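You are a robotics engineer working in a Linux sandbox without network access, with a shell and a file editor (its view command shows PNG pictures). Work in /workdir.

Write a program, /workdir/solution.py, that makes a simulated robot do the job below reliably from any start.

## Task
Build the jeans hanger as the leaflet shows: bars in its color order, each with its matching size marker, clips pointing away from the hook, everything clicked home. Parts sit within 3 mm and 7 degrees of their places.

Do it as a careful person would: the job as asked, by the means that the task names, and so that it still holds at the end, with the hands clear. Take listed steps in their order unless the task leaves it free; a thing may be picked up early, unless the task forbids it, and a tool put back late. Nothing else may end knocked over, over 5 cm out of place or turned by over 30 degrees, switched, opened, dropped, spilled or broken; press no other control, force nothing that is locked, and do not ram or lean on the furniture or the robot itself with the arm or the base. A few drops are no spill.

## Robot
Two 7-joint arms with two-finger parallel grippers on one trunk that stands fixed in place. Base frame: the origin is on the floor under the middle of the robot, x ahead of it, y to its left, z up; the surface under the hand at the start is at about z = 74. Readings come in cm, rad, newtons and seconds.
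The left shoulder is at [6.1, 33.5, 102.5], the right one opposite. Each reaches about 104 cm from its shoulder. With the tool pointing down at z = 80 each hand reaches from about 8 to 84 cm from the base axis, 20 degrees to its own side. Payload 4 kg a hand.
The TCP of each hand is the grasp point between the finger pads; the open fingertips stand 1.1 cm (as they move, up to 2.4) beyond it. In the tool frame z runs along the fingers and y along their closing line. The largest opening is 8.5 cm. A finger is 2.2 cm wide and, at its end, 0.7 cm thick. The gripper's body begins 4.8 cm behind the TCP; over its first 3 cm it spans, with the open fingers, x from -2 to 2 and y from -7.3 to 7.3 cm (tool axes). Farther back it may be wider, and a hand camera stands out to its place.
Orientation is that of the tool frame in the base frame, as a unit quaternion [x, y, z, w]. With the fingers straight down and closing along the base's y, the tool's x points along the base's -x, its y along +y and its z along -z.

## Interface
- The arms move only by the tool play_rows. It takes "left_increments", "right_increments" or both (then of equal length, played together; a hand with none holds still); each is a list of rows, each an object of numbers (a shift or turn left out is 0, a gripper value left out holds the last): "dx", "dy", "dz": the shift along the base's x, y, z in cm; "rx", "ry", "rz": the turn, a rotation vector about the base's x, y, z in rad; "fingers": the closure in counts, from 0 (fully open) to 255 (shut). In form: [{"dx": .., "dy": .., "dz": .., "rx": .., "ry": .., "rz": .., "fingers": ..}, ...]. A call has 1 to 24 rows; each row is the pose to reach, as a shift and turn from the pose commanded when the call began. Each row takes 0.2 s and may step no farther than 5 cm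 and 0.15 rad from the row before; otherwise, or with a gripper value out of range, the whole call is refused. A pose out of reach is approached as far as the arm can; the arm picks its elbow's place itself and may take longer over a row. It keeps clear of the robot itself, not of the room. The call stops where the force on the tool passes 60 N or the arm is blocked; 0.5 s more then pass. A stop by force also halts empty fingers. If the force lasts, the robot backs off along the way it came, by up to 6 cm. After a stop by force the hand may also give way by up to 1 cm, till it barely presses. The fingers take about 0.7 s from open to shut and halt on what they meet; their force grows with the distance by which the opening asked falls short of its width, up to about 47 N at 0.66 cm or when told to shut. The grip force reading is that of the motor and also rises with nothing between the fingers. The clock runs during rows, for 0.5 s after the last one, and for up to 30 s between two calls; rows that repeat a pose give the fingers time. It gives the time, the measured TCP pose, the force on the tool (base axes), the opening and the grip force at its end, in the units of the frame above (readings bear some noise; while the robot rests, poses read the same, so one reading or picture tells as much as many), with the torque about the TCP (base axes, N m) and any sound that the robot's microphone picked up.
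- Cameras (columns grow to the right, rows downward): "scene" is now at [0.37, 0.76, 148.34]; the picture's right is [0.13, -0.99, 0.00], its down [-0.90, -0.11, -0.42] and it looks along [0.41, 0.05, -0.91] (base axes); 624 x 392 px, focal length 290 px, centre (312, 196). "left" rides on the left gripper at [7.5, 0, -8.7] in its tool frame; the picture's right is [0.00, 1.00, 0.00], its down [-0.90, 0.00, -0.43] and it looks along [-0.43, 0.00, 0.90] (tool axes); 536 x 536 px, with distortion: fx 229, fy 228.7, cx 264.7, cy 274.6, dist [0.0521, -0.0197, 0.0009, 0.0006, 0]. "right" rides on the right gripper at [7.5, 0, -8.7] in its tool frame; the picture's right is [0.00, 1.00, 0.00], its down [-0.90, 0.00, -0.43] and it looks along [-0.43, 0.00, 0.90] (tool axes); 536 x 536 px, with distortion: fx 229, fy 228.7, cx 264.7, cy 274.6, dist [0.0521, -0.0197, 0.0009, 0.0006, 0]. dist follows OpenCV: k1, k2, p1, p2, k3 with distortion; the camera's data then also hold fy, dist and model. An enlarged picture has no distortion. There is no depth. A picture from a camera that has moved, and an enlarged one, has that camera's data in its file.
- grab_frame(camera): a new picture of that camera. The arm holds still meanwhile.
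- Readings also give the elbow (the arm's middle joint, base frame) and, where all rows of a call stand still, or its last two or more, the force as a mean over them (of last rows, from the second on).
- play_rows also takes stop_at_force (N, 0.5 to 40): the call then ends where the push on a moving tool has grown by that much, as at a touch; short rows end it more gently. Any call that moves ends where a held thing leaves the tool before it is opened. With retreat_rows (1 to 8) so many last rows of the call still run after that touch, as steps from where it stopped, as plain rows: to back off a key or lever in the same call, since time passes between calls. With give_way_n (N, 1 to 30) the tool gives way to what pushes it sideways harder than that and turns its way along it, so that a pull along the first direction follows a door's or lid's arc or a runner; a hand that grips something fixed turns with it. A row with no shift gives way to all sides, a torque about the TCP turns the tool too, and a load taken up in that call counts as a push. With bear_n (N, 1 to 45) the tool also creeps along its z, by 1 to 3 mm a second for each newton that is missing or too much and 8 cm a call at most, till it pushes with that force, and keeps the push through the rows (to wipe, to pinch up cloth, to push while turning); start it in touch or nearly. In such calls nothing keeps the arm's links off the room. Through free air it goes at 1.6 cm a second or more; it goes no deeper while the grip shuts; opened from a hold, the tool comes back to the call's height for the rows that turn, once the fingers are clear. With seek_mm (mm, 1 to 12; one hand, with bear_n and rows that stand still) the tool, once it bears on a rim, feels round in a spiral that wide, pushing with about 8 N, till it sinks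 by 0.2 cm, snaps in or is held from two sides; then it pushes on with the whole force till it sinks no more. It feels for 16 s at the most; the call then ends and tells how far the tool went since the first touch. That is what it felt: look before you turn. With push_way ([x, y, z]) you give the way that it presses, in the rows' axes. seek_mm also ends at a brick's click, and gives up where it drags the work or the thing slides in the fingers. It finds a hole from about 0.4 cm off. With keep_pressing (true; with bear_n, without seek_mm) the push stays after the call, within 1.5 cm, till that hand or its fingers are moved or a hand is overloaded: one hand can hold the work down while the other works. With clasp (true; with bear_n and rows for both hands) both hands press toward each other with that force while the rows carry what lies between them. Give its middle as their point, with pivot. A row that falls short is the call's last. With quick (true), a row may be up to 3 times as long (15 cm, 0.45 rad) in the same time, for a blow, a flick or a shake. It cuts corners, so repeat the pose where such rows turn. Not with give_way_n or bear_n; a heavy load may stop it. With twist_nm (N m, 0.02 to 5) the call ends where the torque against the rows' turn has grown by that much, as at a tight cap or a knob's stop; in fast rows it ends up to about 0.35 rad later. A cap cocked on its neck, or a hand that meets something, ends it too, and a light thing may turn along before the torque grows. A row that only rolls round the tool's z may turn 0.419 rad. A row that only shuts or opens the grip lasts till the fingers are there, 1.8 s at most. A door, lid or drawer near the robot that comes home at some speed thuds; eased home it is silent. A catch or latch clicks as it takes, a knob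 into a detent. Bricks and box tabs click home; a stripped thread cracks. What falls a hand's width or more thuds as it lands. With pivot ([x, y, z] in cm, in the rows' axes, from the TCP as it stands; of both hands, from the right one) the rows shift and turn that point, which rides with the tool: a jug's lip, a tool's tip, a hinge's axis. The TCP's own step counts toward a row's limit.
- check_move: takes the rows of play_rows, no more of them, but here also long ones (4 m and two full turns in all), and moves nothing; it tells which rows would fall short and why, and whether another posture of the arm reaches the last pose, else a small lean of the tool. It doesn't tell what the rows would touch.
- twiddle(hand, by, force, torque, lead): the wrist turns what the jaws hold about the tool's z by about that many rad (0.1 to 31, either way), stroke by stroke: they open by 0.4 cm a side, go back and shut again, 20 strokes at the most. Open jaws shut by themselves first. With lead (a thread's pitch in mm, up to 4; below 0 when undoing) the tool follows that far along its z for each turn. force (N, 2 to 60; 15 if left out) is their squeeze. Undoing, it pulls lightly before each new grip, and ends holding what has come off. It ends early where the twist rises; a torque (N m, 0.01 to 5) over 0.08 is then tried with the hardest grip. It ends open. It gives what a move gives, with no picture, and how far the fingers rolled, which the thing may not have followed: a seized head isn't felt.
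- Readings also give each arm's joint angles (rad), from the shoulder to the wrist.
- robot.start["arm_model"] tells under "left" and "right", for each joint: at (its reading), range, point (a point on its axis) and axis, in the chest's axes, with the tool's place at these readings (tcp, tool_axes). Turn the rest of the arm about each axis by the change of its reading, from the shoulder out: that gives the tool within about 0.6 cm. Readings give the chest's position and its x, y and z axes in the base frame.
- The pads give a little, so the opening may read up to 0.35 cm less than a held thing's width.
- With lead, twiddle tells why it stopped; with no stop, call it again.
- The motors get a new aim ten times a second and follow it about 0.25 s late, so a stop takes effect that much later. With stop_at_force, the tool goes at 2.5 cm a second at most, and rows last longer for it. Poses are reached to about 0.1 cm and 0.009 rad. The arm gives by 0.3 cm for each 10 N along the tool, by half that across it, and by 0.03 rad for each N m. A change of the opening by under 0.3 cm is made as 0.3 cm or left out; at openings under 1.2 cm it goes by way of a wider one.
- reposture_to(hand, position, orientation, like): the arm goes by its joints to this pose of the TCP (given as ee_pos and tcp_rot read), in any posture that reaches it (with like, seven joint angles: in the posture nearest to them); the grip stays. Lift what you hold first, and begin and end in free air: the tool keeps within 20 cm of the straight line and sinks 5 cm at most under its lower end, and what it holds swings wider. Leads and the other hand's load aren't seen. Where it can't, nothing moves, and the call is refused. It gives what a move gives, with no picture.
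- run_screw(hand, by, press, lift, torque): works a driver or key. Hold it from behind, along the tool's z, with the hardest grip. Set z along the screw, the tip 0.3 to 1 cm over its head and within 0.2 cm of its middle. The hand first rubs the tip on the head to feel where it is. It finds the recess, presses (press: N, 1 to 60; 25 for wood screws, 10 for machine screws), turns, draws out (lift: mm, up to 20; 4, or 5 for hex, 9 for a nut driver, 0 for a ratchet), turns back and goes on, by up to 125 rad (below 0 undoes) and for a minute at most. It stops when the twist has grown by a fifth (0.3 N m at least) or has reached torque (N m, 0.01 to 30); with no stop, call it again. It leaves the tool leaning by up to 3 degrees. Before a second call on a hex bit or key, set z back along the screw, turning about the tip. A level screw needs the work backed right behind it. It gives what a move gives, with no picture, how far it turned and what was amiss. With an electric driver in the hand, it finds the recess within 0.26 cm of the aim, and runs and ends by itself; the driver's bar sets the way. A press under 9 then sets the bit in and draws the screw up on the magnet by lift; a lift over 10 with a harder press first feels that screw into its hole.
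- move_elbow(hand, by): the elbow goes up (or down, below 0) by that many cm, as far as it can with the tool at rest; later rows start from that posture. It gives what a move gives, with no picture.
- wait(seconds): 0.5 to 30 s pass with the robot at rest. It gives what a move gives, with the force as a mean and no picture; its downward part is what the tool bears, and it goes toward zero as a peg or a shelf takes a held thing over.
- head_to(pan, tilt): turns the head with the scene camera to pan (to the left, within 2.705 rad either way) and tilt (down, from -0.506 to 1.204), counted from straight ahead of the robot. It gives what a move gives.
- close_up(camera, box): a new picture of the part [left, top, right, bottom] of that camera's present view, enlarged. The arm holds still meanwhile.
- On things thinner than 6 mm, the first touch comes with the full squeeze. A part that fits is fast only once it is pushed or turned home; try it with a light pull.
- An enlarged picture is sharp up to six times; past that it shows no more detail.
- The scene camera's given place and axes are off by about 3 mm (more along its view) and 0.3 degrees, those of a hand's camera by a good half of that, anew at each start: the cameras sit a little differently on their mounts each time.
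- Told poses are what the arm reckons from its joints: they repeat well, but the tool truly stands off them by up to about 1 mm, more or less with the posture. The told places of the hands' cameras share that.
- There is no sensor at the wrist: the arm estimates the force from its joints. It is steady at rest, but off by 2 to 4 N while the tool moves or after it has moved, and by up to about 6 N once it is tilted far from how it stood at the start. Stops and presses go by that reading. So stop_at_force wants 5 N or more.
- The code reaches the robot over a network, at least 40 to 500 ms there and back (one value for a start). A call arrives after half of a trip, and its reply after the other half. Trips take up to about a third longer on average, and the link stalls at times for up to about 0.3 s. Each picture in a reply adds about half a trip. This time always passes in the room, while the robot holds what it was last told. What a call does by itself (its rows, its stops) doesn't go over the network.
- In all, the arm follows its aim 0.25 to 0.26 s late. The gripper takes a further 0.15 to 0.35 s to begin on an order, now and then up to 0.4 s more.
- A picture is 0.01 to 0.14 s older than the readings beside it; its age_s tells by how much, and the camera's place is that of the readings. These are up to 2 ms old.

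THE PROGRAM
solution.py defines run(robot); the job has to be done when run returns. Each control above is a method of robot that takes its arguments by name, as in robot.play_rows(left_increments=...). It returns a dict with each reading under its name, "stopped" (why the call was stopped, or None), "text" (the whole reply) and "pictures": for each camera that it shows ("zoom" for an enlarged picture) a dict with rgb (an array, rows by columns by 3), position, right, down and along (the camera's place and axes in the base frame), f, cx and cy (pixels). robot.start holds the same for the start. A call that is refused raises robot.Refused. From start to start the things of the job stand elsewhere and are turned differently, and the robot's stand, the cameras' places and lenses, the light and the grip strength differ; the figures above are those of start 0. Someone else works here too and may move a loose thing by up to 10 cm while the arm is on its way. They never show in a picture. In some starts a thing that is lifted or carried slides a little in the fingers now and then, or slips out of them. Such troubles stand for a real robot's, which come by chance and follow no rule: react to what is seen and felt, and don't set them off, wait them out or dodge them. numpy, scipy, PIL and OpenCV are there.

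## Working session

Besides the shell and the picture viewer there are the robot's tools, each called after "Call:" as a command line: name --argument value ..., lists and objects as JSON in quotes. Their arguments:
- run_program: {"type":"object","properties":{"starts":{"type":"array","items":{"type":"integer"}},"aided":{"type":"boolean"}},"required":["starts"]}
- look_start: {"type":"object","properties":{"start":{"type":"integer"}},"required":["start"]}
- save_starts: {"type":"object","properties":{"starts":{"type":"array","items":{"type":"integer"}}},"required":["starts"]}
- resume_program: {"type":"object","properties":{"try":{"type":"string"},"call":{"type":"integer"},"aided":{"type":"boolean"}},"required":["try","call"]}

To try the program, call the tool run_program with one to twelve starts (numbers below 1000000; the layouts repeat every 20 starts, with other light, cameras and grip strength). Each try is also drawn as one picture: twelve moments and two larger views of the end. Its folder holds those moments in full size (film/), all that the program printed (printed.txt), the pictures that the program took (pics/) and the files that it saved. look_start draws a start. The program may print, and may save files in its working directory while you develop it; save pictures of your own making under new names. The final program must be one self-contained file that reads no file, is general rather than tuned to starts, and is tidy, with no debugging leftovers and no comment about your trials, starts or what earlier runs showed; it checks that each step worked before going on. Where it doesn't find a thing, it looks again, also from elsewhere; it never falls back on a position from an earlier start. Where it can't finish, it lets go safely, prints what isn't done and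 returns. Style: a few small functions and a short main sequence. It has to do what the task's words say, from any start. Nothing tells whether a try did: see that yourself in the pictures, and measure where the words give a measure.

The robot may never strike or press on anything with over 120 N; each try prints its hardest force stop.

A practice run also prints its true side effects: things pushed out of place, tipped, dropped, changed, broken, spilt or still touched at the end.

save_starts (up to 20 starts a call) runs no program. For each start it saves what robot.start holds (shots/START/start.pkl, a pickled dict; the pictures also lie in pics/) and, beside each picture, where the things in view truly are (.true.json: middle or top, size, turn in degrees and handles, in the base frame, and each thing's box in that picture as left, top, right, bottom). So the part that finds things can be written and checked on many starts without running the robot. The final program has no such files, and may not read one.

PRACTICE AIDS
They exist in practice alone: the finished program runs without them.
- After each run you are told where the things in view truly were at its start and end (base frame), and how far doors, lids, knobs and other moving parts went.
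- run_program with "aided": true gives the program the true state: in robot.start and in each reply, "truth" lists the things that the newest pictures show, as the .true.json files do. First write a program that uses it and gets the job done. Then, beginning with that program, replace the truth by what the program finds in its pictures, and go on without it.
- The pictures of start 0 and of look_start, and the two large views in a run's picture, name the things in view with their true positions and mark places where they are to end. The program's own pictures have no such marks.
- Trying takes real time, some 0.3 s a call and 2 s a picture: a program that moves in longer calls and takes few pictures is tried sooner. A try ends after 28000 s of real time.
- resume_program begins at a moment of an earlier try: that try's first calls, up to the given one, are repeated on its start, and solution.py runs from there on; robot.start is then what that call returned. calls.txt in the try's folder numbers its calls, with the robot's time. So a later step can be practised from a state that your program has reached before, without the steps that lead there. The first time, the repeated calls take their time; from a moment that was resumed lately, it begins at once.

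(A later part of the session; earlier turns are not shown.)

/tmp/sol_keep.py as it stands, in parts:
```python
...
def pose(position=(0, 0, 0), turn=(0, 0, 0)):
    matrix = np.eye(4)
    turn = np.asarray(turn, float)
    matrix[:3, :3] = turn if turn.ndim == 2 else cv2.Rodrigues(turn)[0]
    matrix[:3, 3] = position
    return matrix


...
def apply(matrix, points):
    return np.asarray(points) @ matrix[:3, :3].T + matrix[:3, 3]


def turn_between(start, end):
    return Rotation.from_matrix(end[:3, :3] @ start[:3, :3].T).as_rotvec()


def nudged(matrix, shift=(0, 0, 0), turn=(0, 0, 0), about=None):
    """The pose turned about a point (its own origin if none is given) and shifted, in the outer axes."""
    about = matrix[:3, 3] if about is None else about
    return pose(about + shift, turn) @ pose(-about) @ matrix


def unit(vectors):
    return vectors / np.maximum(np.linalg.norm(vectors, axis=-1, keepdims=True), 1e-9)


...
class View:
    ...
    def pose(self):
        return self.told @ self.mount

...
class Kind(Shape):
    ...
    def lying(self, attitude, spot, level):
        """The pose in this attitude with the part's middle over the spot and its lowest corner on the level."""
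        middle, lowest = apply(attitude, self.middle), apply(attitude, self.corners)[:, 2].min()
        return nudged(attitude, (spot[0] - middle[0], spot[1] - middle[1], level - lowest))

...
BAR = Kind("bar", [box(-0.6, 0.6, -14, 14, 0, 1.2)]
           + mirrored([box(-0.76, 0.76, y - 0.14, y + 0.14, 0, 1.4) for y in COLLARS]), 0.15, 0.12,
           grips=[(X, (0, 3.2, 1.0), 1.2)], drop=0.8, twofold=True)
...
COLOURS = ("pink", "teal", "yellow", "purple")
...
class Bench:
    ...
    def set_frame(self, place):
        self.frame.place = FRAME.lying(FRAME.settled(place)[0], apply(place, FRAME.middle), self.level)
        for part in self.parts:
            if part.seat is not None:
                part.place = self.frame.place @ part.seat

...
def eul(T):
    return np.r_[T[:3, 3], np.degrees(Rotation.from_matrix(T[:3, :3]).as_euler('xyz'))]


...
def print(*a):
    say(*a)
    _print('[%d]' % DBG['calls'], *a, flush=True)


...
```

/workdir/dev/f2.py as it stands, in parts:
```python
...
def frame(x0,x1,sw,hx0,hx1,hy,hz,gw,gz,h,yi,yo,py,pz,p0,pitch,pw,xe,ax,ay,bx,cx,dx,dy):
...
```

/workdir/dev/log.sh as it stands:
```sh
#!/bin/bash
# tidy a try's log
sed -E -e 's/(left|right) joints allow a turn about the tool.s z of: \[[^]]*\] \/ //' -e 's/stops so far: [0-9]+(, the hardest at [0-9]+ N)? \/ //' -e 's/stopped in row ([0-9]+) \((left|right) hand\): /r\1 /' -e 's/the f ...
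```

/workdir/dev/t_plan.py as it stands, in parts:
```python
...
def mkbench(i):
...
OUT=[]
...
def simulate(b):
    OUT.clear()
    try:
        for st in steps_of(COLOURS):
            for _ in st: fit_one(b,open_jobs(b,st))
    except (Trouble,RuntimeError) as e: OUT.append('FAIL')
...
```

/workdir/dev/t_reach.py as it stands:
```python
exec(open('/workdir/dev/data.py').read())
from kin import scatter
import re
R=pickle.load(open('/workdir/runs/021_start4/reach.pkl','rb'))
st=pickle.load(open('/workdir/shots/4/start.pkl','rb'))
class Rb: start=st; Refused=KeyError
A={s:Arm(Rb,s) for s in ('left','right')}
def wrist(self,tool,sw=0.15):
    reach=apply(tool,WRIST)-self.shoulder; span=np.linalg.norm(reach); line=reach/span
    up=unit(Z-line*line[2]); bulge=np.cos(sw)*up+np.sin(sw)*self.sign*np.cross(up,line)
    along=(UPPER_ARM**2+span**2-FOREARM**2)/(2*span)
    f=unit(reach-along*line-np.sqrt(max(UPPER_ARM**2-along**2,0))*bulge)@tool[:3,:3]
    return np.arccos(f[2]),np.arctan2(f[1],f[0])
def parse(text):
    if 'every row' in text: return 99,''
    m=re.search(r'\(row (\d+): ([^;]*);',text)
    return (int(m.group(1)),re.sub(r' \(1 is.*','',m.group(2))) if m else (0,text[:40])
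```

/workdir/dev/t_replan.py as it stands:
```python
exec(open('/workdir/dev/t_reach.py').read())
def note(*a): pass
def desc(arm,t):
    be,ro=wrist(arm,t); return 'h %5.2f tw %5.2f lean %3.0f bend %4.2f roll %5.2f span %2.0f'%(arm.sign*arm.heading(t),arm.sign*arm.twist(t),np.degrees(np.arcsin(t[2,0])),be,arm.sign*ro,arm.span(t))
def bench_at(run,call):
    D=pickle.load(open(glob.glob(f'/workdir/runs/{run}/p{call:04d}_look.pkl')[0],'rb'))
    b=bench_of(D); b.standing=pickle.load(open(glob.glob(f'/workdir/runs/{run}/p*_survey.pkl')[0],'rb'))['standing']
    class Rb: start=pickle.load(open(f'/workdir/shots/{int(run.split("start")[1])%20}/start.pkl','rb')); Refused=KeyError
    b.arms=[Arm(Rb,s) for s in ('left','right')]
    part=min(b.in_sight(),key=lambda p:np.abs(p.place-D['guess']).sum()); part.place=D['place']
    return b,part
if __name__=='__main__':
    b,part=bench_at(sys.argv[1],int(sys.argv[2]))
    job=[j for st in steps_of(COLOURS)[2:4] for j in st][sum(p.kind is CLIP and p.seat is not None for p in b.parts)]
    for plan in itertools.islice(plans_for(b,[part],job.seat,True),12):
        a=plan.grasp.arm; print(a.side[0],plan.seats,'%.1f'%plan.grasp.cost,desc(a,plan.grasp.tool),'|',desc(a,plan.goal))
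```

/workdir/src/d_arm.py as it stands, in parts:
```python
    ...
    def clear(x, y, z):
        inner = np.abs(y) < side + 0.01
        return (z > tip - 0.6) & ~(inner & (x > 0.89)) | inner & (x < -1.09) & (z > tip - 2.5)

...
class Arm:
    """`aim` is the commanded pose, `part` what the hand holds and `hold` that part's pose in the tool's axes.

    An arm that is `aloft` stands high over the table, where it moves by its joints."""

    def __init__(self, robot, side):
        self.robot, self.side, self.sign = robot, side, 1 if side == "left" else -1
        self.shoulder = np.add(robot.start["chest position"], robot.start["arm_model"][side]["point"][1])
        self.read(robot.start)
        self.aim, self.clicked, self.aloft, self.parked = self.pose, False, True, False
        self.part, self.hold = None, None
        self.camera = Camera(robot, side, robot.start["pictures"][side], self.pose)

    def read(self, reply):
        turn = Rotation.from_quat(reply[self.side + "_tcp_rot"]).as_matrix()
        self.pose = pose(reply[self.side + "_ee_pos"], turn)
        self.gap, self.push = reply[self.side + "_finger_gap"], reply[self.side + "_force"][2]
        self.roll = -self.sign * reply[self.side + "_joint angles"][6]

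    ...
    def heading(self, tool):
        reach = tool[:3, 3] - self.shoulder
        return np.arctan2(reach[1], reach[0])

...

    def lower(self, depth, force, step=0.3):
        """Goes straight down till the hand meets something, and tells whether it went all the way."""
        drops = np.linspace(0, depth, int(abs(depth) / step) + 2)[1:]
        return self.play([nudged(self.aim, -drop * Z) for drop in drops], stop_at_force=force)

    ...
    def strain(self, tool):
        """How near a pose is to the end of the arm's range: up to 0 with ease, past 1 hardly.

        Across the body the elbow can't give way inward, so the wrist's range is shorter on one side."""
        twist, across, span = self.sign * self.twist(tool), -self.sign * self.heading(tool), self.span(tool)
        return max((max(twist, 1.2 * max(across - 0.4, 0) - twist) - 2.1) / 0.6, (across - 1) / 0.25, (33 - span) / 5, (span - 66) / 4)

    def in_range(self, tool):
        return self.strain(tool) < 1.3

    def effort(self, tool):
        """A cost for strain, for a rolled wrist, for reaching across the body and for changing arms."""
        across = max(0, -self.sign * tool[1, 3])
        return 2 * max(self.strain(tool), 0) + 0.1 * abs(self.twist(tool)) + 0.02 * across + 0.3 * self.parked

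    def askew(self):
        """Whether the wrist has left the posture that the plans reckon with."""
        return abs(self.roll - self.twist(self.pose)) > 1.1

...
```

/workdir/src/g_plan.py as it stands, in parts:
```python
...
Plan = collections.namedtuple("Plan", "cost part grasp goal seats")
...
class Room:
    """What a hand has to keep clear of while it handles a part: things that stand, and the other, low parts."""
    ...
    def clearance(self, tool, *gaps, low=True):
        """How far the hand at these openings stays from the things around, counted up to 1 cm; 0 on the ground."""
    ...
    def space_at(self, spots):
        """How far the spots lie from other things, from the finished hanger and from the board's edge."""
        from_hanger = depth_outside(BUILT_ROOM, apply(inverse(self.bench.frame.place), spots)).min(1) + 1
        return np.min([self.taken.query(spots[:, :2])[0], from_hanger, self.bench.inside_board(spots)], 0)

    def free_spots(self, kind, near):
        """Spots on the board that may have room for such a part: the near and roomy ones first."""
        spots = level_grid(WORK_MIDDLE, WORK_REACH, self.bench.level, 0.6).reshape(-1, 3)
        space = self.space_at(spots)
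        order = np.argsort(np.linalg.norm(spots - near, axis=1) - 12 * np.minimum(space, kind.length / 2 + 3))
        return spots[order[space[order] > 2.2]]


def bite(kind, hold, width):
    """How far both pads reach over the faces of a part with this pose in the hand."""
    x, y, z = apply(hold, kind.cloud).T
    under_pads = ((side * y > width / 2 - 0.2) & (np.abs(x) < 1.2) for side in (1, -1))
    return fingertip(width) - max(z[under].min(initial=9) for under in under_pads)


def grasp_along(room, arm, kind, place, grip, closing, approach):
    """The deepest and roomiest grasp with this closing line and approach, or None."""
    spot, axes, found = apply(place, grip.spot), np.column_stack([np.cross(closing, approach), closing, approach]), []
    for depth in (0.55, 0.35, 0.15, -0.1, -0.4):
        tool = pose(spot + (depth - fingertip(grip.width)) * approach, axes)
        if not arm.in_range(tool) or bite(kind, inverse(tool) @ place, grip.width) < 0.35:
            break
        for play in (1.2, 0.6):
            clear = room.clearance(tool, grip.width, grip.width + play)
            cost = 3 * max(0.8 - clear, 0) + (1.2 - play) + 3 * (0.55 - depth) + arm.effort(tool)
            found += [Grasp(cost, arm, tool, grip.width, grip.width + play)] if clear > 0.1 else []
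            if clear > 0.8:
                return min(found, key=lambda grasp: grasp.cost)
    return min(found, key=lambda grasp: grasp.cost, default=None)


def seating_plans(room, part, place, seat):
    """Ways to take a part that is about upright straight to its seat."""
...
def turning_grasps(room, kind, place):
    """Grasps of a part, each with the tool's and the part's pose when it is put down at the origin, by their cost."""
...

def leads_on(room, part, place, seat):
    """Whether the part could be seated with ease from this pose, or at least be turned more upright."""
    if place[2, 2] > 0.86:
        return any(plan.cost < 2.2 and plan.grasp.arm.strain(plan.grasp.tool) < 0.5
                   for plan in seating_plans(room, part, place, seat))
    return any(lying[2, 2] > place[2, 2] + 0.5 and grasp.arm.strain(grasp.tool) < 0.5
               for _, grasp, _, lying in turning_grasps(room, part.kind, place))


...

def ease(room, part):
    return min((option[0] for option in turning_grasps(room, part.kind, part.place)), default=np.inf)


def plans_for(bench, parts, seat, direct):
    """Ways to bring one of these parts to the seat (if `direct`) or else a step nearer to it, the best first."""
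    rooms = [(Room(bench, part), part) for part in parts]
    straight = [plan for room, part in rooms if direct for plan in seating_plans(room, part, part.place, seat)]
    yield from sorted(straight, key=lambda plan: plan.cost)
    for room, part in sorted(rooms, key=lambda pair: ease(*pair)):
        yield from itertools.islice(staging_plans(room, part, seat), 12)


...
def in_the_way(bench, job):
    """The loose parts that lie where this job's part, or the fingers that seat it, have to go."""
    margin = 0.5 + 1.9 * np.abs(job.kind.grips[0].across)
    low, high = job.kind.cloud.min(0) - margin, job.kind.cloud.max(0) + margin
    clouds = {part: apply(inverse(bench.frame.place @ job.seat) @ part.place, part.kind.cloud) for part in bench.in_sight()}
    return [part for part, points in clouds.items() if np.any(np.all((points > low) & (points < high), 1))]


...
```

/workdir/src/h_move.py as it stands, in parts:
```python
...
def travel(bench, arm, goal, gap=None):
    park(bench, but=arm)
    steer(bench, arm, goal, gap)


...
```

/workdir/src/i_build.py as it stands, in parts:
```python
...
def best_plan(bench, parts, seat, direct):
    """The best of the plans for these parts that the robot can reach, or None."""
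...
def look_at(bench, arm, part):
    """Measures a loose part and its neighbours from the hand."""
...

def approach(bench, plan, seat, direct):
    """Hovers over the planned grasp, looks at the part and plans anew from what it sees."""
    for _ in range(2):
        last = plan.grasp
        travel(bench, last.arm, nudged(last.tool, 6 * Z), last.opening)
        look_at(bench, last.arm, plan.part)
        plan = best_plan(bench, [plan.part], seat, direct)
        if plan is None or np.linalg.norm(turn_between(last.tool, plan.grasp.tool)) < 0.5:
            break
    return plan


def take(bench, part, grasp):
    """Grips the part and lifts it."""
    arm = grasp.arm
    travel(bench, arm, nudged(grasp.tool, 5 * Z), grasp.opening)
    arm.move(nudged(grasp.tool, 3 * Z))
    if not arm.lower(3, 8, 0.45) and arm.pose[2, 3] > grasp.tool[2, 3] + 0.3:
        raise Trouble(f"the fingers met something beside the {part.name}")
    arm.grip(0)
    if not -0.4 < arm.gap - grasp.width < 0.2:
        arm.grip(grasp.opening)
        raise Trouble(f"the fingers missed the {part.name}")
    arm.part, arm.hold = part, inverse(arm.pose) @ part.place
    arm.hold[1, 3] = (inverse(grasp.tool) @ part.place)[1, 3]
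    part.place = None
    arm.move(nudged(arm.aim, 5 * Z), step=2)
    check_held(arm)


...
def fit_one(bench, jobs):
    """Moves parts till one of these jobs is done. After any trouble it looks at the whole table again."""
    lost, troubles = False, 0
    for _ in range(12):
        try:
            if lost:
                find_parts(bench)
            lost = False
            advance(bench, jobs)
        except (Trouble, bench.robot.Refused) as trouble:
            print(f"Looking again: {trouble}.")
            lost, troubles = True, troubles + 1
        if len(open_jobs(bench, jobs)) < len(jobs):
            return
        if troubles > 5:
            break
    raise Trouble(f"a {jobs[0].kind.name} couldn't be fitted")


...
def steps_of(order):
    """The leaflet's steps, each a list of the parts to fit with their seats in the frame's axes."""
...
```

```bash
cd /workdir; dev/log.sh 022_start22 | grep -E "check_move" | cut -c1-200 | head -3; dev/log.sh 022_start24 | grep -E "check_move|TAKE" | sed -E 's/row [0-9, ]+\(row [0-9]+//; s/\(1 is.*//' | cut -d' ' -f3-14 | uniq -c | cut -c1-130 | head -50; cat > /tmp/t2.py <<'E'
import sys; sys.argv=sys.argv[:1]
exec(open('/workdir/dev/t_plan.py').read())
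b=mkbench(2); b.set_frame(nudged(b.frame.place,(0.2,-0.5,0))); simulate(b); print(OUT)
p=[p for p in b.parts if p.kind is BAR and p.seat is None][0]; seat=steps_of(COLOURS)[1][3].seat
room=Room(b,p); res=[]
for spot in room.free_spots(BAR,p.middle):
    for yaw in np.arange(12)*np.pi/12:
        place=BAR.lying(pose(turn=yaw*Z),spot,74.6); sp=room.space_at(apply(place,BAR.cloud)).min()
        if sp>0.3:
            for pl in seating_plans(room,p,place,seat):
                if pl.grasp.arm.side=='right': res.append((round(pl.cost,2),round(pl.grasp.arm.strain(pl.grasp.tool),2),round(sp,1),spot[:2].round(1).tolist(),round(np.degrees(yaw))))
print(len(res),sorted(res)[:8]); print(sorted(r for r in res if r[2]>0.9)[:5])
E
python3 /tmp/t2.py
```

```text
[208 318s] check_move: left hand would fall short: row 9, 10, 11 (row 9: joint 7 at its end (1 is at the shoulder); short by 0.8 cm and 0.436 rad; another posture of the arm reaches the last po
[231 374s] check_move: left hand would fall short: row 8, 9, 10 (row 8: joint 7 at its end (1 is at the shoulder); short by 0.8 cm and 0.436 rad; another posture of the arm reaches the last pos
[232 374s] check_move: left hand would fall short: row 8, 9, 10 (row 8: joint 7 at its end (1 is at the shoulder); short by 0.8 cm and 0.436 rad; another posture of the arm reaches the last pos
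      1 TAKE black hook right seat cost 1.5 w 2.2 o 3.4 0
      1 TAKE pink bar left seat cost 0.0 w 1.2 o 2.4 0
      1 TAKE teal bar left seat cost 0.0 w 1.2 o 2.4 0
      1 TAKE yellow bar left seat cost 0.2 w 1.2 o 2.4 0
      1 TAKE purple bar left seat cost 0.6 w 1.2 o 2.4 0
      2 TAKE black clip right seat cost 0.0 w 5.8 o 7.0 0
      1 TAKE black clip right seat cost 0.5 w 5.8 o 7.0 0
      1 TAKE black clip left stage cost 3.2 w 5.8 o 6.4 -12
      1 TAKE black clip right seat cost 0.2 w 5.8 o 7.0 0
      3 check_move: right hand would fall short: : joint 6, 7 at its
      1 check_move: right hand would fall short: : joint 7 at its end
      3 check_move: right hand would fall short: : joint 6, 7 at its
     10 check_move: right hand would fall short: : joint 7 at its end
      1 check_move: right hand would fall short: : joint 6, 7 at its
      6 check_move: right hand would fall short: : joint 7 at its end
      2 check_move: right hand would fall short: : joint 6, 7 at its
      1 check_move: right hand would fall short: : joint 7 at its end
      1 check_move: right hand would fall short: : joint 6, 7 at its
      2 check_move: right hand would fall short: : joint 7 at its end
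      2 check_move: right hand would fall short: : joint 6, 7 at its
      4 check_move: right hand would fall short: : joint 7 at its end
      1 check_move: right hand would fall short: : joint 6, 7 at its
      5 check_move: right hand would fall short: : joint 7 at its end
      1 check_move: right hand would fall short: : joint 6, 7 at its
      5 check_move: right hand would fall short: : joint 7 at its end
      3 check_move: right hand would fall short: : joint 6, 7 at its
      9 check_move: right hand would fall short: : joint 7 at its end
      5 check_move: right hand would fall short: : joint 6, 7 at its
      1 check_move: right hand would fall short: : joint 7 at its end
      1 check_move: right hand would fall short: : joint 6, 7 at its
      1 check_move: right hand would fall short: : joint 7 at its end
      1 check_move: right hand would fall short: : joint 6, 7 at its
      3 check_move: right hand would fall short: : joint 7 at its end
      5 check_move: right hand would fall short: : joint 6, 7 at its
      1 check_move: right hand would fall short: : joint 7 at its end
      1 check_move: right hand would fall short: : joint 6, 7 at its
      1 check_move: right hand would fall short: : joint 7 at its end
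      1 check_move: right hand would fall short: : joint 6, 7 at its
      3 check_move: right hand would fall short: : joint 7 at its end
      1 check_move: right hand would fall short: : joint 6, 7 at its
      1 TAKE black clip right stage cost 3.3 w 5.8 o 7.0 -24
      2 check_move: right hand would fall short: : joint 6, 7 at its
      1 TAKE black clip right seat cost 0.3 w 5.8 o 7.0 0
      1 TAKE black clip right stage cost 1.4 w 5.8 o 7.0 -24
      1 TAKE black clip right seat cost 0.2 w 5.8 o 7.0 0
      1 TAKE black clip right stage cost 2.7 w 5.8 o 7.0 -24
      1 TAKE black clip right seat cost 0.5 w 5.8 o 7.0 0
      1 TAKE black clip right stage cost 0.6 w 5.8 o 7.0 -12
      6 check_move: right hand would fall short: : joint 6, 7 at its
      1 TAKE black clip right stage cost 1.7 w 5.8 o 7.0 -24
['Lh', 'Lb', 'Lb', 'Lb', 'Lb', 'Rc', 'Rc', 'Rc', '[rc 0>1 -24/58]', 'Rc', '[rc -0>1 -24/58]', 'Rc', '[rc -0>1 -24/58 c3.8]', 'Rc', '[rc -0>0 20/20 c2.3]', '[rc 0>1 -12/58]', 'Rc', '[rc 0>0 0/0 c2.6]', '[rc 0>1 -12/58]', 'Rc', 'Rm', 'Rm', 'Lm', 'Lm(2.6)']Traceback (most recent call last):
  File "/tmp/t2.py", line 4, in <module>
    p=[p for p in b.parts if p.kind is BAR and p.seat is None][0]; seat=steps_of(COLOURS)[1][3].seat
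      ~~~~~~~~~~~~~~~~~~~~~~~~~~~~~~~~~~~~~~~~~~~~~~~~~~~~~~~~^^^
IndexError: list index out of range
```

View /workdir/runs/022_start31/d0309_look.jpg

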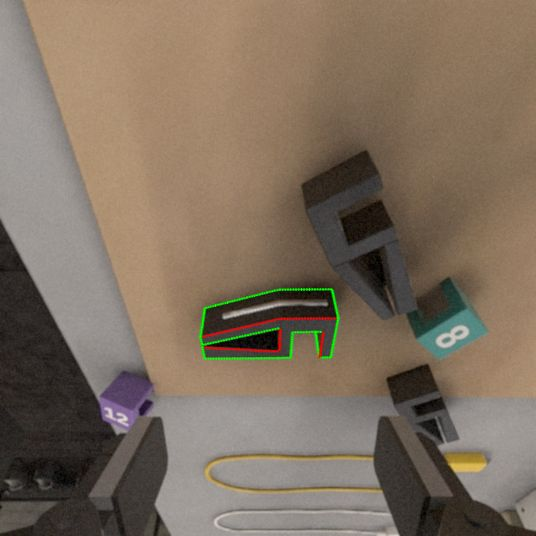

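```bash
cd /workdir; grep "TAKE purple bar" runs/016_start2/log.txt; grep -A8 "TAKE purple bar" runs/016_start2/log.txt | tail -6 | cut -c1-150; sed -i 's/(0.2,-0.5,0))); simulate/(0.2,-0.5,0))); Arm.in_range=lambda s,t:s.strain(t)<1.0; simulate/' /tmp/t2.py; python3 /tmp/t2.py; dev/log.sh 022_start24 | grep -E "look |check_move" | awk '/look/{l=$0} /check_move/{if(l){print l; print; l=""}}' | cut -c1-190 | head -8
```

```text
[245 340s] TAKE purple bar left seat cost 0.0 w 1.2 o 2.4 0 0 [58.51 39.02 77.56] [ 52.05 -16.18  78.35]
[260 362s]     left {'stop_at_force': 6} z 78.49 f 3 gap 1.19 stopped in row 7 (left hand): the force on the tool changed by as much as was asked; the
[260 362s]   height bar 0.01 off [-0.04 -0.05] turn [-0.11  0.06 -0.04] f 3
[262 366s]     left {'bear_n': 28, 'push_way': [0, 0, -1]} z 78.39 f 27 gap 1.19 heard: snap
[262 366s]   height bar -0.09 off [-0.04 -0.06] turn [-0.22 -0.06  0.19] f 27
[264 370s] SEATED purple bar True
[269 382s] look black clip 1.58 [ 61.31 -24.71  74.73   0.    -0.   -87.01] err [ 0.   -0.01  0.13] yaw -0 tilt 0/0
Looking again: no purple bar can be taken.
['Lh', 'Lb', 'Lb', 'Lb', 'FAIL']
8 [(np.float64(2.37), np.float64(0.65), np.float64(0.8), [43.3, 26.7], 15), (np.float64(2.58), np.float64(0.75), np.float64(1.6), [45.0, 26.7], 0), (np.float64(2.64), np.float64(0.78), np.float64(1.8), [43.3, 26.7], 0), (np.float64(2.71), np.float64(0.81), np.float64(1.8), [41.7, 26.7], 0), (np.float64(2.79), np.float64(0.83), np.float64(2.6), [41.7, 28.3], 0), (np.float64(2.86), np.float64(0.87), np.float64(3.3), [43.3, 28.3], 0), (np.float64(3.05), np.float64(0.98), np.float64(1.0), [46.7, 26.7], 0), (np.float64(3.1), np.float64(1.0), np.float64(0.8), [43.3, 28.3], 15)]
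[(np.float64(2.58), np.float64(0.75), np.float64(1.6), [45.0, 26.7], 0), (np.float64(2.64), np.float64(0.78), np.float64(1.8), [43.3, 26.7], 0), (np.float64(2.71), np.float64(0.81), np.float64(1.8), [41.7, 26.7], 0), (np.float64(2.79), np.float64(0.83), np.float64(2.6), [41.7, 28.3], 0), (np.float64(2.86), np.float64(0.87), np.float64(3.3), [43.3, 28.3], 0)]
[345 604s] look black clip 1.44 [ 59.8 -25.18 75.1 81.01 -4.9 -119.49] err [-0.16 -0.06 0.04] yaw -0 tilt 81/82
[346 604s] check_move: right hand would fall short: row 9, 10, 11 (row 9: joint 6, 7 at its end (1 is at the shoulder); short by 0.4 cm and 0.925 rad; another posture of the arm reaches the 
[364 626s] look black clip 1.46 [ 59.79 -25.21 75.11 81.16 -4.79 -119.48] err [-0.16 -0.09 0.03] yaw -0 tilt 81/82
[365 626s] check_move: right hand would fall short: row 9, 10, 11 (row 9: joint 7 at its end (1 is at the shoulder); short by 0.5 cm and 0.96 rad; another posture of the arm reaches the last
[383 648s] look black clip 1.46 [ 59.78 -25.21 75.11 81.07 -5.11 -119.75] err [-0.18 -0.07 0.05] yaw -1 tilt 81/82
[384 648s] check_move: right hand would fall short: row 9, 10, 11 (row 9: joint 6, 7 at its end (1 is at the shoulder); short by 0.4 cm and 0.925 rad; another posture of the arm reaches the 
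[402 670s] look black clip 1.47 [ 59.81 -25.21 75.08 81.1 -4.87 -119.6 ] err [-0.15 -0.09 0.01] yaw -1 tilt 81/82
[403 670s] check_move: right hand would fall short: row 9, 10, 11 (row 9: joint 6, 7 at its end (1 is at the shoulder); short by 0.5 cm and 0.925 rad; another posture of the arm reaches the 
```

```bash
cd /workdir; sed -i 's/^if __name__==.__main__.:/if len(sys.argv)>2:/' dev/t_replan.py; python3 dev/t_replan.py 022_start24 345 | uniq | head -8; awk '$1>=340 && $1<=470 && $3=="r"' runs/022_start24/joints.txt | head -22;  dev/log.sh 022_start24 | awk -F'[][ ]' '$2>=346 && $2<=364' | cut -c1-140 | tail -9
```

```text
r False 2.8 h -0.15 tw -2.49 lean -24 bend 0.59 roll -1.31 span 45 | h -0.15 tw  2.24 lean  58 bend 1.52 roll  3.02 span 53
r False 2.1 h -0.15 tw -2.49 lean -12 bend 0.67 roll -1.88 span 49 | h -0.14 tw  2.24 lean  58 bend 1.51 roll  3.02 span 53
r False 1.5 h -0.14 tw -2.48 lean   0 bend 0.87 roll -2.23 span 55 | h -0.14 tw  2.23 lean  58 bend 1.51 roll  3.02 span 53
r False 2.8 h -0.15 tw -2.49 lean -24 bend 0.59 roll -1.31 span 45 | h -0.14 tw  1.19 lean  48 bend 1.04 roll  2.85 span 42
r False 2.8 h -0.15 tw -2.50 lean -24 bend 0.59 roll -1.32 span 45 | h -0.14 tw  1.19 lean  48 bend 1.04 roll  2.86 span 42
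r False 2.2 h -0.14 tw -2.49 lean -12 bend 0.67 roll -1.89 span 50 | h -0.14 tw  2.24 lean  58 bend 1.51 roll  3.02 span 53
r False 1.5 h -0.14 tw -2.49 lean   0 bend 0.88 roll -2.24 span 55 | h -0.14 tw  2.23 lean  58 bend 1.51 roll  3.02 span 53
r False 2.1 h -0.15 tw -2.49 lean -12 bend 0.67 roll -1.88 span 49 | h -0.14 tw  1.18 lean  48 bend 1.04 roll  2.85 span 42
340 595 r R 31.0 -18.0 78.0 0.5 0.53 -0.07 2.35 0.19 0.26 -0.77 0.52 -0.59
341 596 r R 31.0 -18.0 81.0 0.48 0.44 -0.1 2.33 0.17 0.38 -0.75 0.43 -0.58
343 602 r R 55.0 -25.0 83.0 -0.31 0.85 -0.82 1.62 0.7 1.0 1.63 0.68 2.19
344 604 r R 57.0 -25.0 83.0 -0.03 0.74 -0.6 1.83 1.16 0.86 1.35 0.64 2.48
358 615 r R 49.0 -25.0 92.0 -0.14 0.47 -0.46 1.72 0.24 1.01 0.25 0.42 0.46
359 617 r R 46.0 -25.0 96.0 -0.04 0.35 -0.32 1.76 0.12 1.05 -0.32 0.32 -0.21
360 619 r S 46.0 -25.0 96.0 -0.12 0.36 -0.42 1.76 0.16 1.05 -0.36 0.32 -0.21
362 624 r R 56.0 -25.0 84.0 -0.33 0.86 -0.87 1.56 0.73 1.07 1.66 0.67 2.22
363 626 r R 57.0 -25.0 83.0 -0.07 0.76 -0.67 1.83 1.21 0.9 1.33 0.64 2.49
377 637 r R 49.0 -25.0 93.0 -0.17 0.48 -0.52 1.72 0.28 1.02 0.22 0.42 0.47
378 639 r R 46.0 -25.0 96.0 -0.08 0.36 -0.37 1.75 0.15 1.06 -0.35 0.32 -0.21
379 641 r S 46.0 -25.0 96.0 -0.12 0.36 -0.42 1.75 0.17 1.06 -0.36 0.32 -0.21
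381 646 r R 56.0 -25.0 84.0 -0.34 0.86 -0.87 1.56 0.73 1.06 1.65 0.67 2.22
382 648 r R 57.0 -25.0 83.0 -0.07 0.76 -0.67 1.83 1.21 0.91 1.32 0.64 2.49
396 659 r R 49.0 -25.0 93.0 -0.18 0.48 -0.52 1.72 0.27 1.02 0.22 0.42 0.47
397 661 r R 46.0 -25.0 96.0 -0.09 0.36 -0.38 1.76 0.14 1.05 -0.34 0.32 -0.21
398 663 r S 46.0 -25.0 96.0 -0.11 0.36 -0.41 1.76 0.16 1.06 -0.35 0.32 -0.21
400 668 r R 56.0 -25.0 84.0 -0.34 0.86 -0.86 1.57 0.72 1.05 1.66 0.67 2.22
401 670 r R 57.0 -26.0 83.0 -0.07 0.76 -0.66 1.83 1.2 0.9 1.33 0.64 2.49
415 682 r R 49.0 -25.0 93.0 -0.17 0.48 -0.52 1.72 0.28 1.01 0.22 0.42 0.47
416 684 r R 46.0 -25.0 96.0 -0.08 0.35 -0.37 1.76 0.15 1.06 -0.35 0.32 -0.21
417 686 r S 46.0 -25.0 96.0 -0.1 0.36 -0.41 1.76 0.17 1.06 -0.36 0.32 -0.21
[350 604s] check_move: right hand would fall short: row 10, 11, 12, 13, 14 (row 10: joint 6, 7 at its end (1 is at the shoulder); short by 0
[351 604s] check_move: right hand would fall short: row 9, 10, 11 (row 9: joint 6, 7 at its end (1 is at the shoulder); short by 0.5 cm and 
[352 604s] check_move: right hand would fall short: row 9, 10, 11 (row 9: joint 6, 7 at its end (1 is at the shoulder); short by 0.5 cm and 
[353 604s] check_move: right hand would fall short: row 10, 11, 12, 13, 14 (row 10: joint 7 at its end (1 is at the shoulder); short by 0.2 
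[354 604s] check_move: right hand would fall short: row 10, 11, 12, 13, 14 (row 10: joint 7 at its end (1 is at the shoulder); short by 0.2 
[355 604s] check_move: right hand would fall short: row 10, 11, 12, 13, 14, 15 (row 10: joint 7 at its end (1 is at the shoulder); short by 
[356 604s] check_move: right hand would fall short: row 6, 7 (row 6: joint 7 at its end (1 is at the shoulder); short by 0.1 cm and 1.501 ra
[357 604s] check_move: right hand would fall short: row 6, 7 (row 6: joint 7 at its end (1 is at the shoulder); short by 0.0 cm and 1.484 ra
[364 626s] look black clip 1.46 [ 59.79 -25.21 75.11 81.16 -4.79 -119.48] err [-0.16 -0.09 0.03] yaw -0 tilt 81/82
```

```bash
cd /workdir; python3 - <<'E'
p='src/d_arm.py'; s=open(p).read()
s=s.replace('''        self.part, self.hold = None, None
''','''        self.part, self.hold, self.tried = None, None, []
''')
s=s.replace('''    An arm that is `aloft` stands high over the table, where it moves by its joints."""''','''    An arm that is `aloft` stands high over the table, where it moves by its joints. `tried` lists the tool's poses in
    the grasps that it has set out for since the last part was fitted."""''')
s=s.replace('''    def lower(self, depth, force, step=0.3):
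        """Goes straight down till''','''    def lower(self, depth, force, step=0.3, up=Z):
        """Goes down till''').replace("nudged(self.aim, -drop * Z) for drop","nudged(self.aim, -drop * up) for drop")
s=s.replace('''    def askew(self):''','''    def tries(self, tool):
        return sum(np.abs((tool - other) * (1, 1, 1, 0.15)).max() < 0.17 for other in self.tried)

    def askew(self):''')
s=s.replace('''        """A cost for strain, for a rolled wrist, for reaching across the body and for changing arms."""
        across = max(0, -self.sign * tool[1, 3])
        return 2 * max(self.strain(tool), 0) + 0.1''','''        """A cost for strain, for trying again, for a rolled wrist, for reaching across the body and for changing arms."""
        across = max(0, -self.sign * tool[1, 3])
        return 2 * max(self.strain(tool), 0) + 2 * self.tries(tool) + 0.1''')
open(p,'w').write(s)

p='src/g_plan.py'; s=open(p).read()
s=s.replace("if not arm.in_range(tool) or bite(","if not arm.in_range(tool) or arm.tries(tool) > 1 or bite(")
a=s.index('def leads_on('); b=s.index('def ease(')
s=s[:a]+'''def leads_on(room, part, place, seat, strain):
    """Whether the part could be seated from this pose, or at least be turned more upright, within this strain."""
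    if place[2, 2] > 0.86:
        return any(plan.cost < 4.4 * strain and plan.grasp.arm.strain(plan.grasp.tool) < strain and plan.grasp.arm.strain(plan.goal) < 1
                   for plan in seating_plans(room, part, place, seat))
    return any(lying[2, 2] > place[2, 2] + 0.5 and grasp.arm.strain(grasp.tool) < strain
               for _, grasp, _, lying in turning_grasps(room, part.kind, place))


def put_down_with(room, part, grasp, tool, lying, way, is_good):
    """The tool's pose for putting a part down anew with this grasp and the wrist rolled this way, or None."""
    arm, spots = grasp.arm, room.free_spots(part.kind, part.middle)
    for spot, twist in itertools.product(spots[::1 + len(spots) // 250], np.arange(0.1, 2.7, 0.4)):
        move = pose(spot, (arm.heading(pose(spot)) + way * twist + np.pi) * Z)
        goal, place = move @ tool, move @ lying
        anew = np.linalg.norm(spot - part.middle) + 7 * np.linalg.norm(turn_between(part.place, place)) > 6
        if (anew and arm.strain(goal) < 0.5 and room.space_at(apply(place, part.kind.cloud)).min() > 0.9
                and room.clearance(goal, grasp.width, grasp.width + 1.2) > 0.7 and is_good(place)):
            return goal
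    return None


def staging_plans(room, part, seat):
    """Ways to put a part down on a free spot of the board, more upright or easier to take than it is now."""
    for strain, (cost, grasp, tool, lying) in itertools.product((0.5, 1), turning_grasps(room, part.kind, part.place)):
        for way in np.copysign(1, grasp.arm.twist(grasp.tool)) * np.array([1, -1]):
            goal = put_down_with(room, part, grasp, tool, lying, way, lambda place: leads_on(room, part, place, seat, strain))
            if goal is not None:
                yield Plan(cost, part, grasp, goal, False)


'''+s[b:]
s=s.replace('staging_plans(room, part, seat), 12)','staging_plans(room, part, seat), 16)')
open(p,'w').write(s)

p='src/i_build.py'; s=open(p).read()
a=s.index('def approach('); b=s.index('def take(')
s=s[:a]+'''def approach(bench, plan, seat, direct):
    """Hovers over the planned grasp, looks at the part and plans anew from what it sees."""
    last = plan.grasp
    try:
        for _ in range(2):
            last = plan.grasp
            travel(bench, last.arm, nudged(last.tool, 6 * Z), last.opening)
            look_at(bench, last.arm, plan.part)
            plan = best_plan(bench, [plan.part], seat, direct)
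            if plan is None or np.linalg.norm(turn_between(last.tool, plan.grasp.tool)) < 0.5:
                return plan
        return plan
    finally:
        last = plan.grasp if plan else last
        last.arm.tried.append(last.tool)


'''+s[b:]
s=s.replace('''    arm = grasp.arm
    travel(bench, arm, nudged(grasp.tool, 5 * Z), grasp.opening)
    arm.move(nudged(grasp.tool, 3 * Z))
    if not arm.lower(3, 8, 0.45) and''','''    arm, closing = grasp.arm, grasp.tool[:3, 1]
    up = unit(Z - closing * closing[2])
    travel(bench, arm, nudged(grasp.tool, 5 * up), grasp.opening)
    arm.move(nudged(grasp.tool, 3 * up))
    if not arm.lower(3, 8, 0.45, up) and''')
s=s.replace('''    lost, troubles = False, 0
''','''    lost, troubles = False, 0
    for arm in bench.arms:
        arm.tried.clear()
''')
open(p,'w').write(s)
E
export OMP_NUM_THREADS=1;  python3 dev/t_plan.py $(seq 0 9) > /tmp/plan.txt 2>&1 & python3 dev/t_plan.py $(seq 10 19) > /tmp/plan2.txt 2>&1; wait; cat /tmp/plan2.txt >> /tmp/plan.txt; grep -E "FAIL|Look|Error" /tmp/plan.txt; awk '{n=gsub(/\[/,"["); printf "%s:%s/%d ", $1,$2,n}' /tmp/plan.txt; echo;  cat > /tmp/t2.py <<'E'
import sys; sys.argv=sys.argv[:1]
exec(open('/workdir/dev/t_plan.py').read())
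Arm.in_range=lambda s,t:s.strain(t)<1.0
for i,d in ((2,(0,0,0)),(2,(2,-3,0)),(2,(0,-3,0)),(7,(5,-3,0))):
    b=mkbench(i); b.set_frame(nudged(b.frame.place,d)); t=time.time(); simulate(b); print(i,d,*OUT[:9],OUT[-1],time.time()-t)
E
python3 /tmp/t2.py
```

```text
0:4s/8 1:3s/7 2:3s/7 3:7s/8 4:4s/6 5:6s/10 6:3s/6 7:6s/11 8:3s/7 9:5s/7 10:4s/8 11:6s/9 12:6s/8 13:5s/10 14:34s/10 15:3s/6 16:5s/8 17:3s/6 18:4s/7 19:3s/5 
2 (0, 0, 0) Lh Lb Lb Lb [lb 1>1 0/0] Rb(2.4) Rc Rc Rc Rm 14.712782144546509
2 (2, -3, 0) Lh Lb Lb [lb 1>1 0/0] Rb(2.8) [rc 0>1 -24/58 c5.0] [lb 1>1 0/0] Rb(2.4) Rc Rm 28.19413137435913
Looking again: no purple bar can be taken.
2 (0, -3, 0) Lh Lb Lb Lb [rc 0>1 -24/58] FAIL FAIL 19.67166519165039
7 (5, -3, 0) Lh Lb Lb Lb [rc -0>1 -24/58] [lb 1>1 0/0] Rb Rc Rc(2.2) Rm 4.0609822273254395
```

```bash
cd /workdir; cat > /tmp/t2.py <<'E'
import sys; sys.argv=sys.argv[:1]
exec(open('/workdir/dev/t_plan.py').read())
Arm.in_range=lambda s,t:s.strain(t)<1.0
b=mkbench(2); b.set_frame(nudged(b.frame.place,(0,-3,0))); simulate(b)
job=steps_of(COLOURS)[1][3]
for p in in_the_way(b,job): print(p.name,eul(p.place),len(turning_grasps(Room(b,p),p.kind,p.place)))
print(eul(b.frame.place))
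E
python3 /tmp/t2.py; cat src/e_find.py | sed -n 1,142p
```

```text
Looking again: no purple bar can be taken.
[ 55.1  -3.6  74.6   0.    0.  -90. ]


# ---------------------------------------------------------------- finding parts in a picture

def level_grid(spot, radius, level, density):
    """Points on a level around a spot; the radius may differ along x and y."""
    xs, ys = (np.arange(-count, count + 1) / density for count in np.round(np.ones(2) * radius * density))
    return np.stack(np.broadcast_arrays(spot[0] + xs[:, None], spot[1] + ys, level), -1)


def attitudes(kind, leans=()):
    step = min(0.22, 0.9 / kind.length + 0.02)
    for lean in [(0, 0, 0), *leans]:
        for rest in kind.rests:
            for yaw in np.arange(0, 2 * np.pi / (len(kind.flips) if rest[2, 2] ** 2 > 0.5 else 1), step):
                yield pose(turn=lean) @ pose(turn=yaw * Z) @ rest


def fringe(inside, scale, width):
    """A band round an outline, given its pixels per cm. Narrow hollows are left out, as they lie in shadow."""
    solid = cv2.morphologyEx(inside, cv2.MORPH_CLOSE, np.ones((2 * round(0.7 * scale) + 1,) * 2))
    return cv2.dilate(solid, np.ones((3, 3)), iterations=round(width * scale) + 1) - solid


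def outline_matches(view, likeness, kind, spot, radius, level, leans=()):
    """For each attitude, the place near the spot where the part's outline matches best: (score, pose), best first."""
    density, half = np.clip(24 / kind.length + 1.5, 2, 60 / np.max(radius) + 2), 0.7 * kind.length + 2
    grid = level_grid(spot, np.add(radius, half), level + 1, density)
    blurred = cv2.GaussianBlur(likeness, (0, 0), max(0.3, 0.4 * view.scale(np.r_[spot[:2], level]) / density))
    image = cv2.morphologyEx(sample(blurred, view.pixels(grid), cv2.BORDER_CONSTANT), cv2.MORPH_TOPHAT,
                             np.ones((round(6 * density), round(6 * density))))
    if image.max() < 0.4:
        return []
    size, matches = 2 * round(half * density) + 1, []
    for attitude in attitudes(kind, leans):
        place = kind.lying(attitude, spot, level)
        flat = view.on_level(apply(place, kind.blocks), level + 1)[..., 1::-1] - spot[1::-1]
        inside = filled((3 * size, 3 * size), 3 * (flat * density + size // 2) + 1)
        ring = fringe(inside, 3 * density, 0.37)
        template = cv2.resize(np.float32(inside / inside.sum() - ring / ring.sum()), (size, size),
                              interpolation=cv2.INTER_AREA) * 9
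        _, score, _, (column, row) = cv2.minMaxLoc(cv2.matchTemplate(image, template, cv2.TM_CCORR))
        matches.append((score, kind.lying(attitude, grid[row + size // 2, column + size // 2], level)))
    return sorted(matches, key=lambda match: -match[0])


def angle_apart(kind, first, second):
    return min(np.linalg.norm(turn_between(first @ flip, second)) for flip in kind.flips)


def agreement(view, kind, colour, place):
    """How well the part's outline at this pose covers the colour around it, from 0 to 1."""
    inside = view.outline(apply(place, kind.blocks))
    ring = fringe(inside, view.scale(place[:3, 3]), 0.25)
    free, likeness = view.outline(view.screens) == 0, view.colours[colour]
    return sum(sign * likeness[(mask > 0) & free].sum() / max(((mask > 0) & free).sum(), 1)
               for sign, mask in ((1, inside), (-1, ring)))


def rocked(kind, place, angle):
    return [nudged(place, turn=angle * axis, about=apply(place, kind.middle)) for axis in (0 * X, X, -X, Y, -Y)]


def edge_matches(view, kind, places):
    """Slides each pose a little to where its edges match the picture's best: (score, pose), best first."""
    scale = view.scale(places[0][:3, 3])
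    shrink = min(1, 12 / scale)
    field = cv2.resize(view.edges, None, fx=shrink, fy=shrink, interpolation=cv2.INTER_AREA)
    field = cv2.GaussianBlur(field, (0, 0), 0.1 * scale * shrink) * 0.25 * scale
    shifts, matches = level_grid((0, 0), 0.7, 0, 12).reshape(-1, 3), []
    for place in places:
        points, along = (values[::2] for values in seen_edges(view, kind, place, ())[:2])
        if len(points) < 10:
            continue
        pixels, middle = view.pixels(points), points.mean(0)
        moved = pixels + (view.pixels(middle + shifts) - view.pixels(middle))[:, None]
        seen = sample(field, (moved + 0.5) * shrink - 0.5, cv2.BORDER_CONSTANT)
        scores = -np.einsum("spc,pc->s", seen, doubled(view.pixels(points + 0.01 * along) - pixels)) - 0.15 * len(points)
        matches.append((scores.max(), nudged(place, shifts[scores.argmax()])))
    return sorted(matches, key=lambda match: -match[0])


def wrong_faces(view, kind, place):
    """How many of the part's faces in view look printed where they are blank, or blank where they are printed."""
    sight, count = unit(apply(inverse(place), view.pose[:3, 3])), 0
    for normal, points, printed in kind.faces:
        if sight @ normal > 0.4:
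            tones = sample(view.tone, view.pixels(apply(place, points))[None]).sum(-1)
            count += abs(ramp(tones.std() / tones.mean(), 0.02, 0.09) - printed)
    return count


def identify(view, colour, kind, spot, level, known=(), uneven=False, last=None):
    """The attitude and pose that best explain the part near a spot, beside things whose blocks are known.

    On `uneven` ground it may lean. `last` is a pose in which it was seen before."""
    likeness = view.colours[colour] * (1 - view.outline(np.concatenate([NOTHING, *known])))
    leans = 0.33 * np.array([X, -X, Y, -Y]) if uneven and len(kind.rests) > 1 else ()
    matches = outline_matches(view, likeness, kind, spot, 2, level, leans)
    places, guesses = [place for score, place in matches[:300] if score > 0.6 * matches[0][0]], []
    for _, place in edge_matches(view, kind, places) if places else ():
        if len(guesses) < 16 and all(angle_apart(kind, place, guess) > 0.8 / kind.length for guess in guesses):
            guesses.append(place)
    guesses += [] if last is None else [last]
    near = np.linalg.norm(view.pose[:3, 3] - spot) < 45
    tilt, best = 0.3 if len(leans) else 0.02 if near else 0.002, NO_FIT
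    for _ in range(2 if len(leans) else 1):
        for guess in guesses:
            found = fit([view], kind, guess, slack=(1, 1, 0.3 if near else 0.06, tilt, tilt, 0.3), others=known, widest=0.35)
            merit = found.merit - 60 * wrong_faces(view, kind, found.place)
            best = max(best, found._replace(merit=merit), key=lambda result: result.merit)
        guesses = rocked(kind, best.place, 0.14) if guesses else ()
    return best


def standing_points(views, lowest):
    """Points of whatever stands higher than `lowest`, from the first view's edges matched in the other views."""
    first, depths = views[0], 1 / np.linspace(1 / 14, 1 / 90, 130)
    pixels = np.stack(np.meshgrid(*map(np.arange, first.size)), -1)
    rays = np.float32(np.dstack([(pixels - first.centre) / first.f, np.ones(first.size[::-1])]))
    details = [view.tone - cv2.GaussianBlur(view.tone, (0, 0), 3) for view in views]
    costs = np.zeros((len(depths), *first.size[::-1]), np.float32)
    for cost, depth in zip(costs, depths):
        for view, detail in zip(views[1:], details[1:]):
            moved = sample(detail, view.pixels(apply(first.pose, depth * rays)))
            cost += cv2.blur(np.sum((moved - details[0]) ** 2, -1), (7, 7))
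    best, least, edge = costs.argmin(0), costs.min(0), np.sum(details[0] ** 2, -1)
    rival = np.where(np.abs(np.arange(len(depths))[:, None, None] - best) > 4, costs, np.inf).min(0)
    texture = cv2.blur(edge, (7, 7))
    sure = (texture > 2e-4) & (edge > texture) & (least < 0.6 * texture) & (rival > 2 * least) & (best > 0)
    points = apply(first.pose, depths[best, None] * rays)[sure & (first.outline(first.screens) == 0)]
    points = points[points[:, 2] > lowest]
    return points[cKDTree(points).query(points, 15)[0][:, -1] < 0.8]


def columns_under(points, ground):
    """Points on a grid of 1 cm that fill the room under these points. Those that float by themselves are left out."""
    tops = np.unique(np.round(points), axis=0)
    tree = cKDTree(tops)
    groups = connected_components(tree.sparse_distance_matrix(tree, 2.9))[1]
    tops = tops[np.isin(groups, groups[tops[:, 2] < ground + 12])]
    return np.unique(np.vstack([(tops - k * Z)[tops[:, 2] - k > ground] for k in range(40)]), axis=0)
```

```bash
cd /workdir && ls && wc -l src/*.py && cat dev/build.sh && cat dev/sum.sh && cat dev/log.sh
```

```text
dev
pics
runs
shots
solution.py
src
start0
  105 src/a_geometry.py
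  190 src/b_camera.py
   90 src/c_parts.py
  240 src/d_arm.py
  142 src/e_find.py
  141 src/f_bench.py
  173 src/g_plan.py
  168 src/h_move.py
  329 src/i_build.py
 1578 total
#!/bin/bash
# usage: dev/build.sh out.py extra files...
out=$1; shift
cat /workdir/src/[a-z]_*.py "$@" > $out
#!/bin/bash
# summary of a batch: dev/sum.sh 019
for r in /workdir/runs/$1_start*; do t=$(basename $r); L=$r/log.txt
echo "$t: seated $(grep -c 'SEATED.*True' $L) staged $(grep -c 'TAKE.* stage' $L) seeks $(grep -c seek_mm $L) pushes $(grep -c 'pushing.*True' $L) handed $(grep -c handed $L) checks $(grep -c check_move $L) reach $(grep -c 'out of reach' $L) maxq1 $(awk '{a=$8<0?-$8:$8; if(a>m)m=a; if($4=="R"&&(n==""||$9<n))n=$9} END{print m, "minq2", n}' $r/joints.txt)"; done
#!/bin/bash
# tidy a try's log
sed -E -e 's/(left|right) joints allow a turn about the tool.s z of: \[[^]]*\] \/ //' -e 's/stops so far: [0-9]+(, the hardest at [0-9]+ N)? \/ //' -e 's/stopped in row ([0-9]+) \((left|right) hand\): /r\1 /' -e 's/the force on the tool changed by as much.*/touch/' -e "s/'push_way': \[0, 0, -1\],? ?//" -e 's/the (left|right) tool went since the first touch:/went/' -e 's/ +/ /g' /workdir/runs/$1/log.txt
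```

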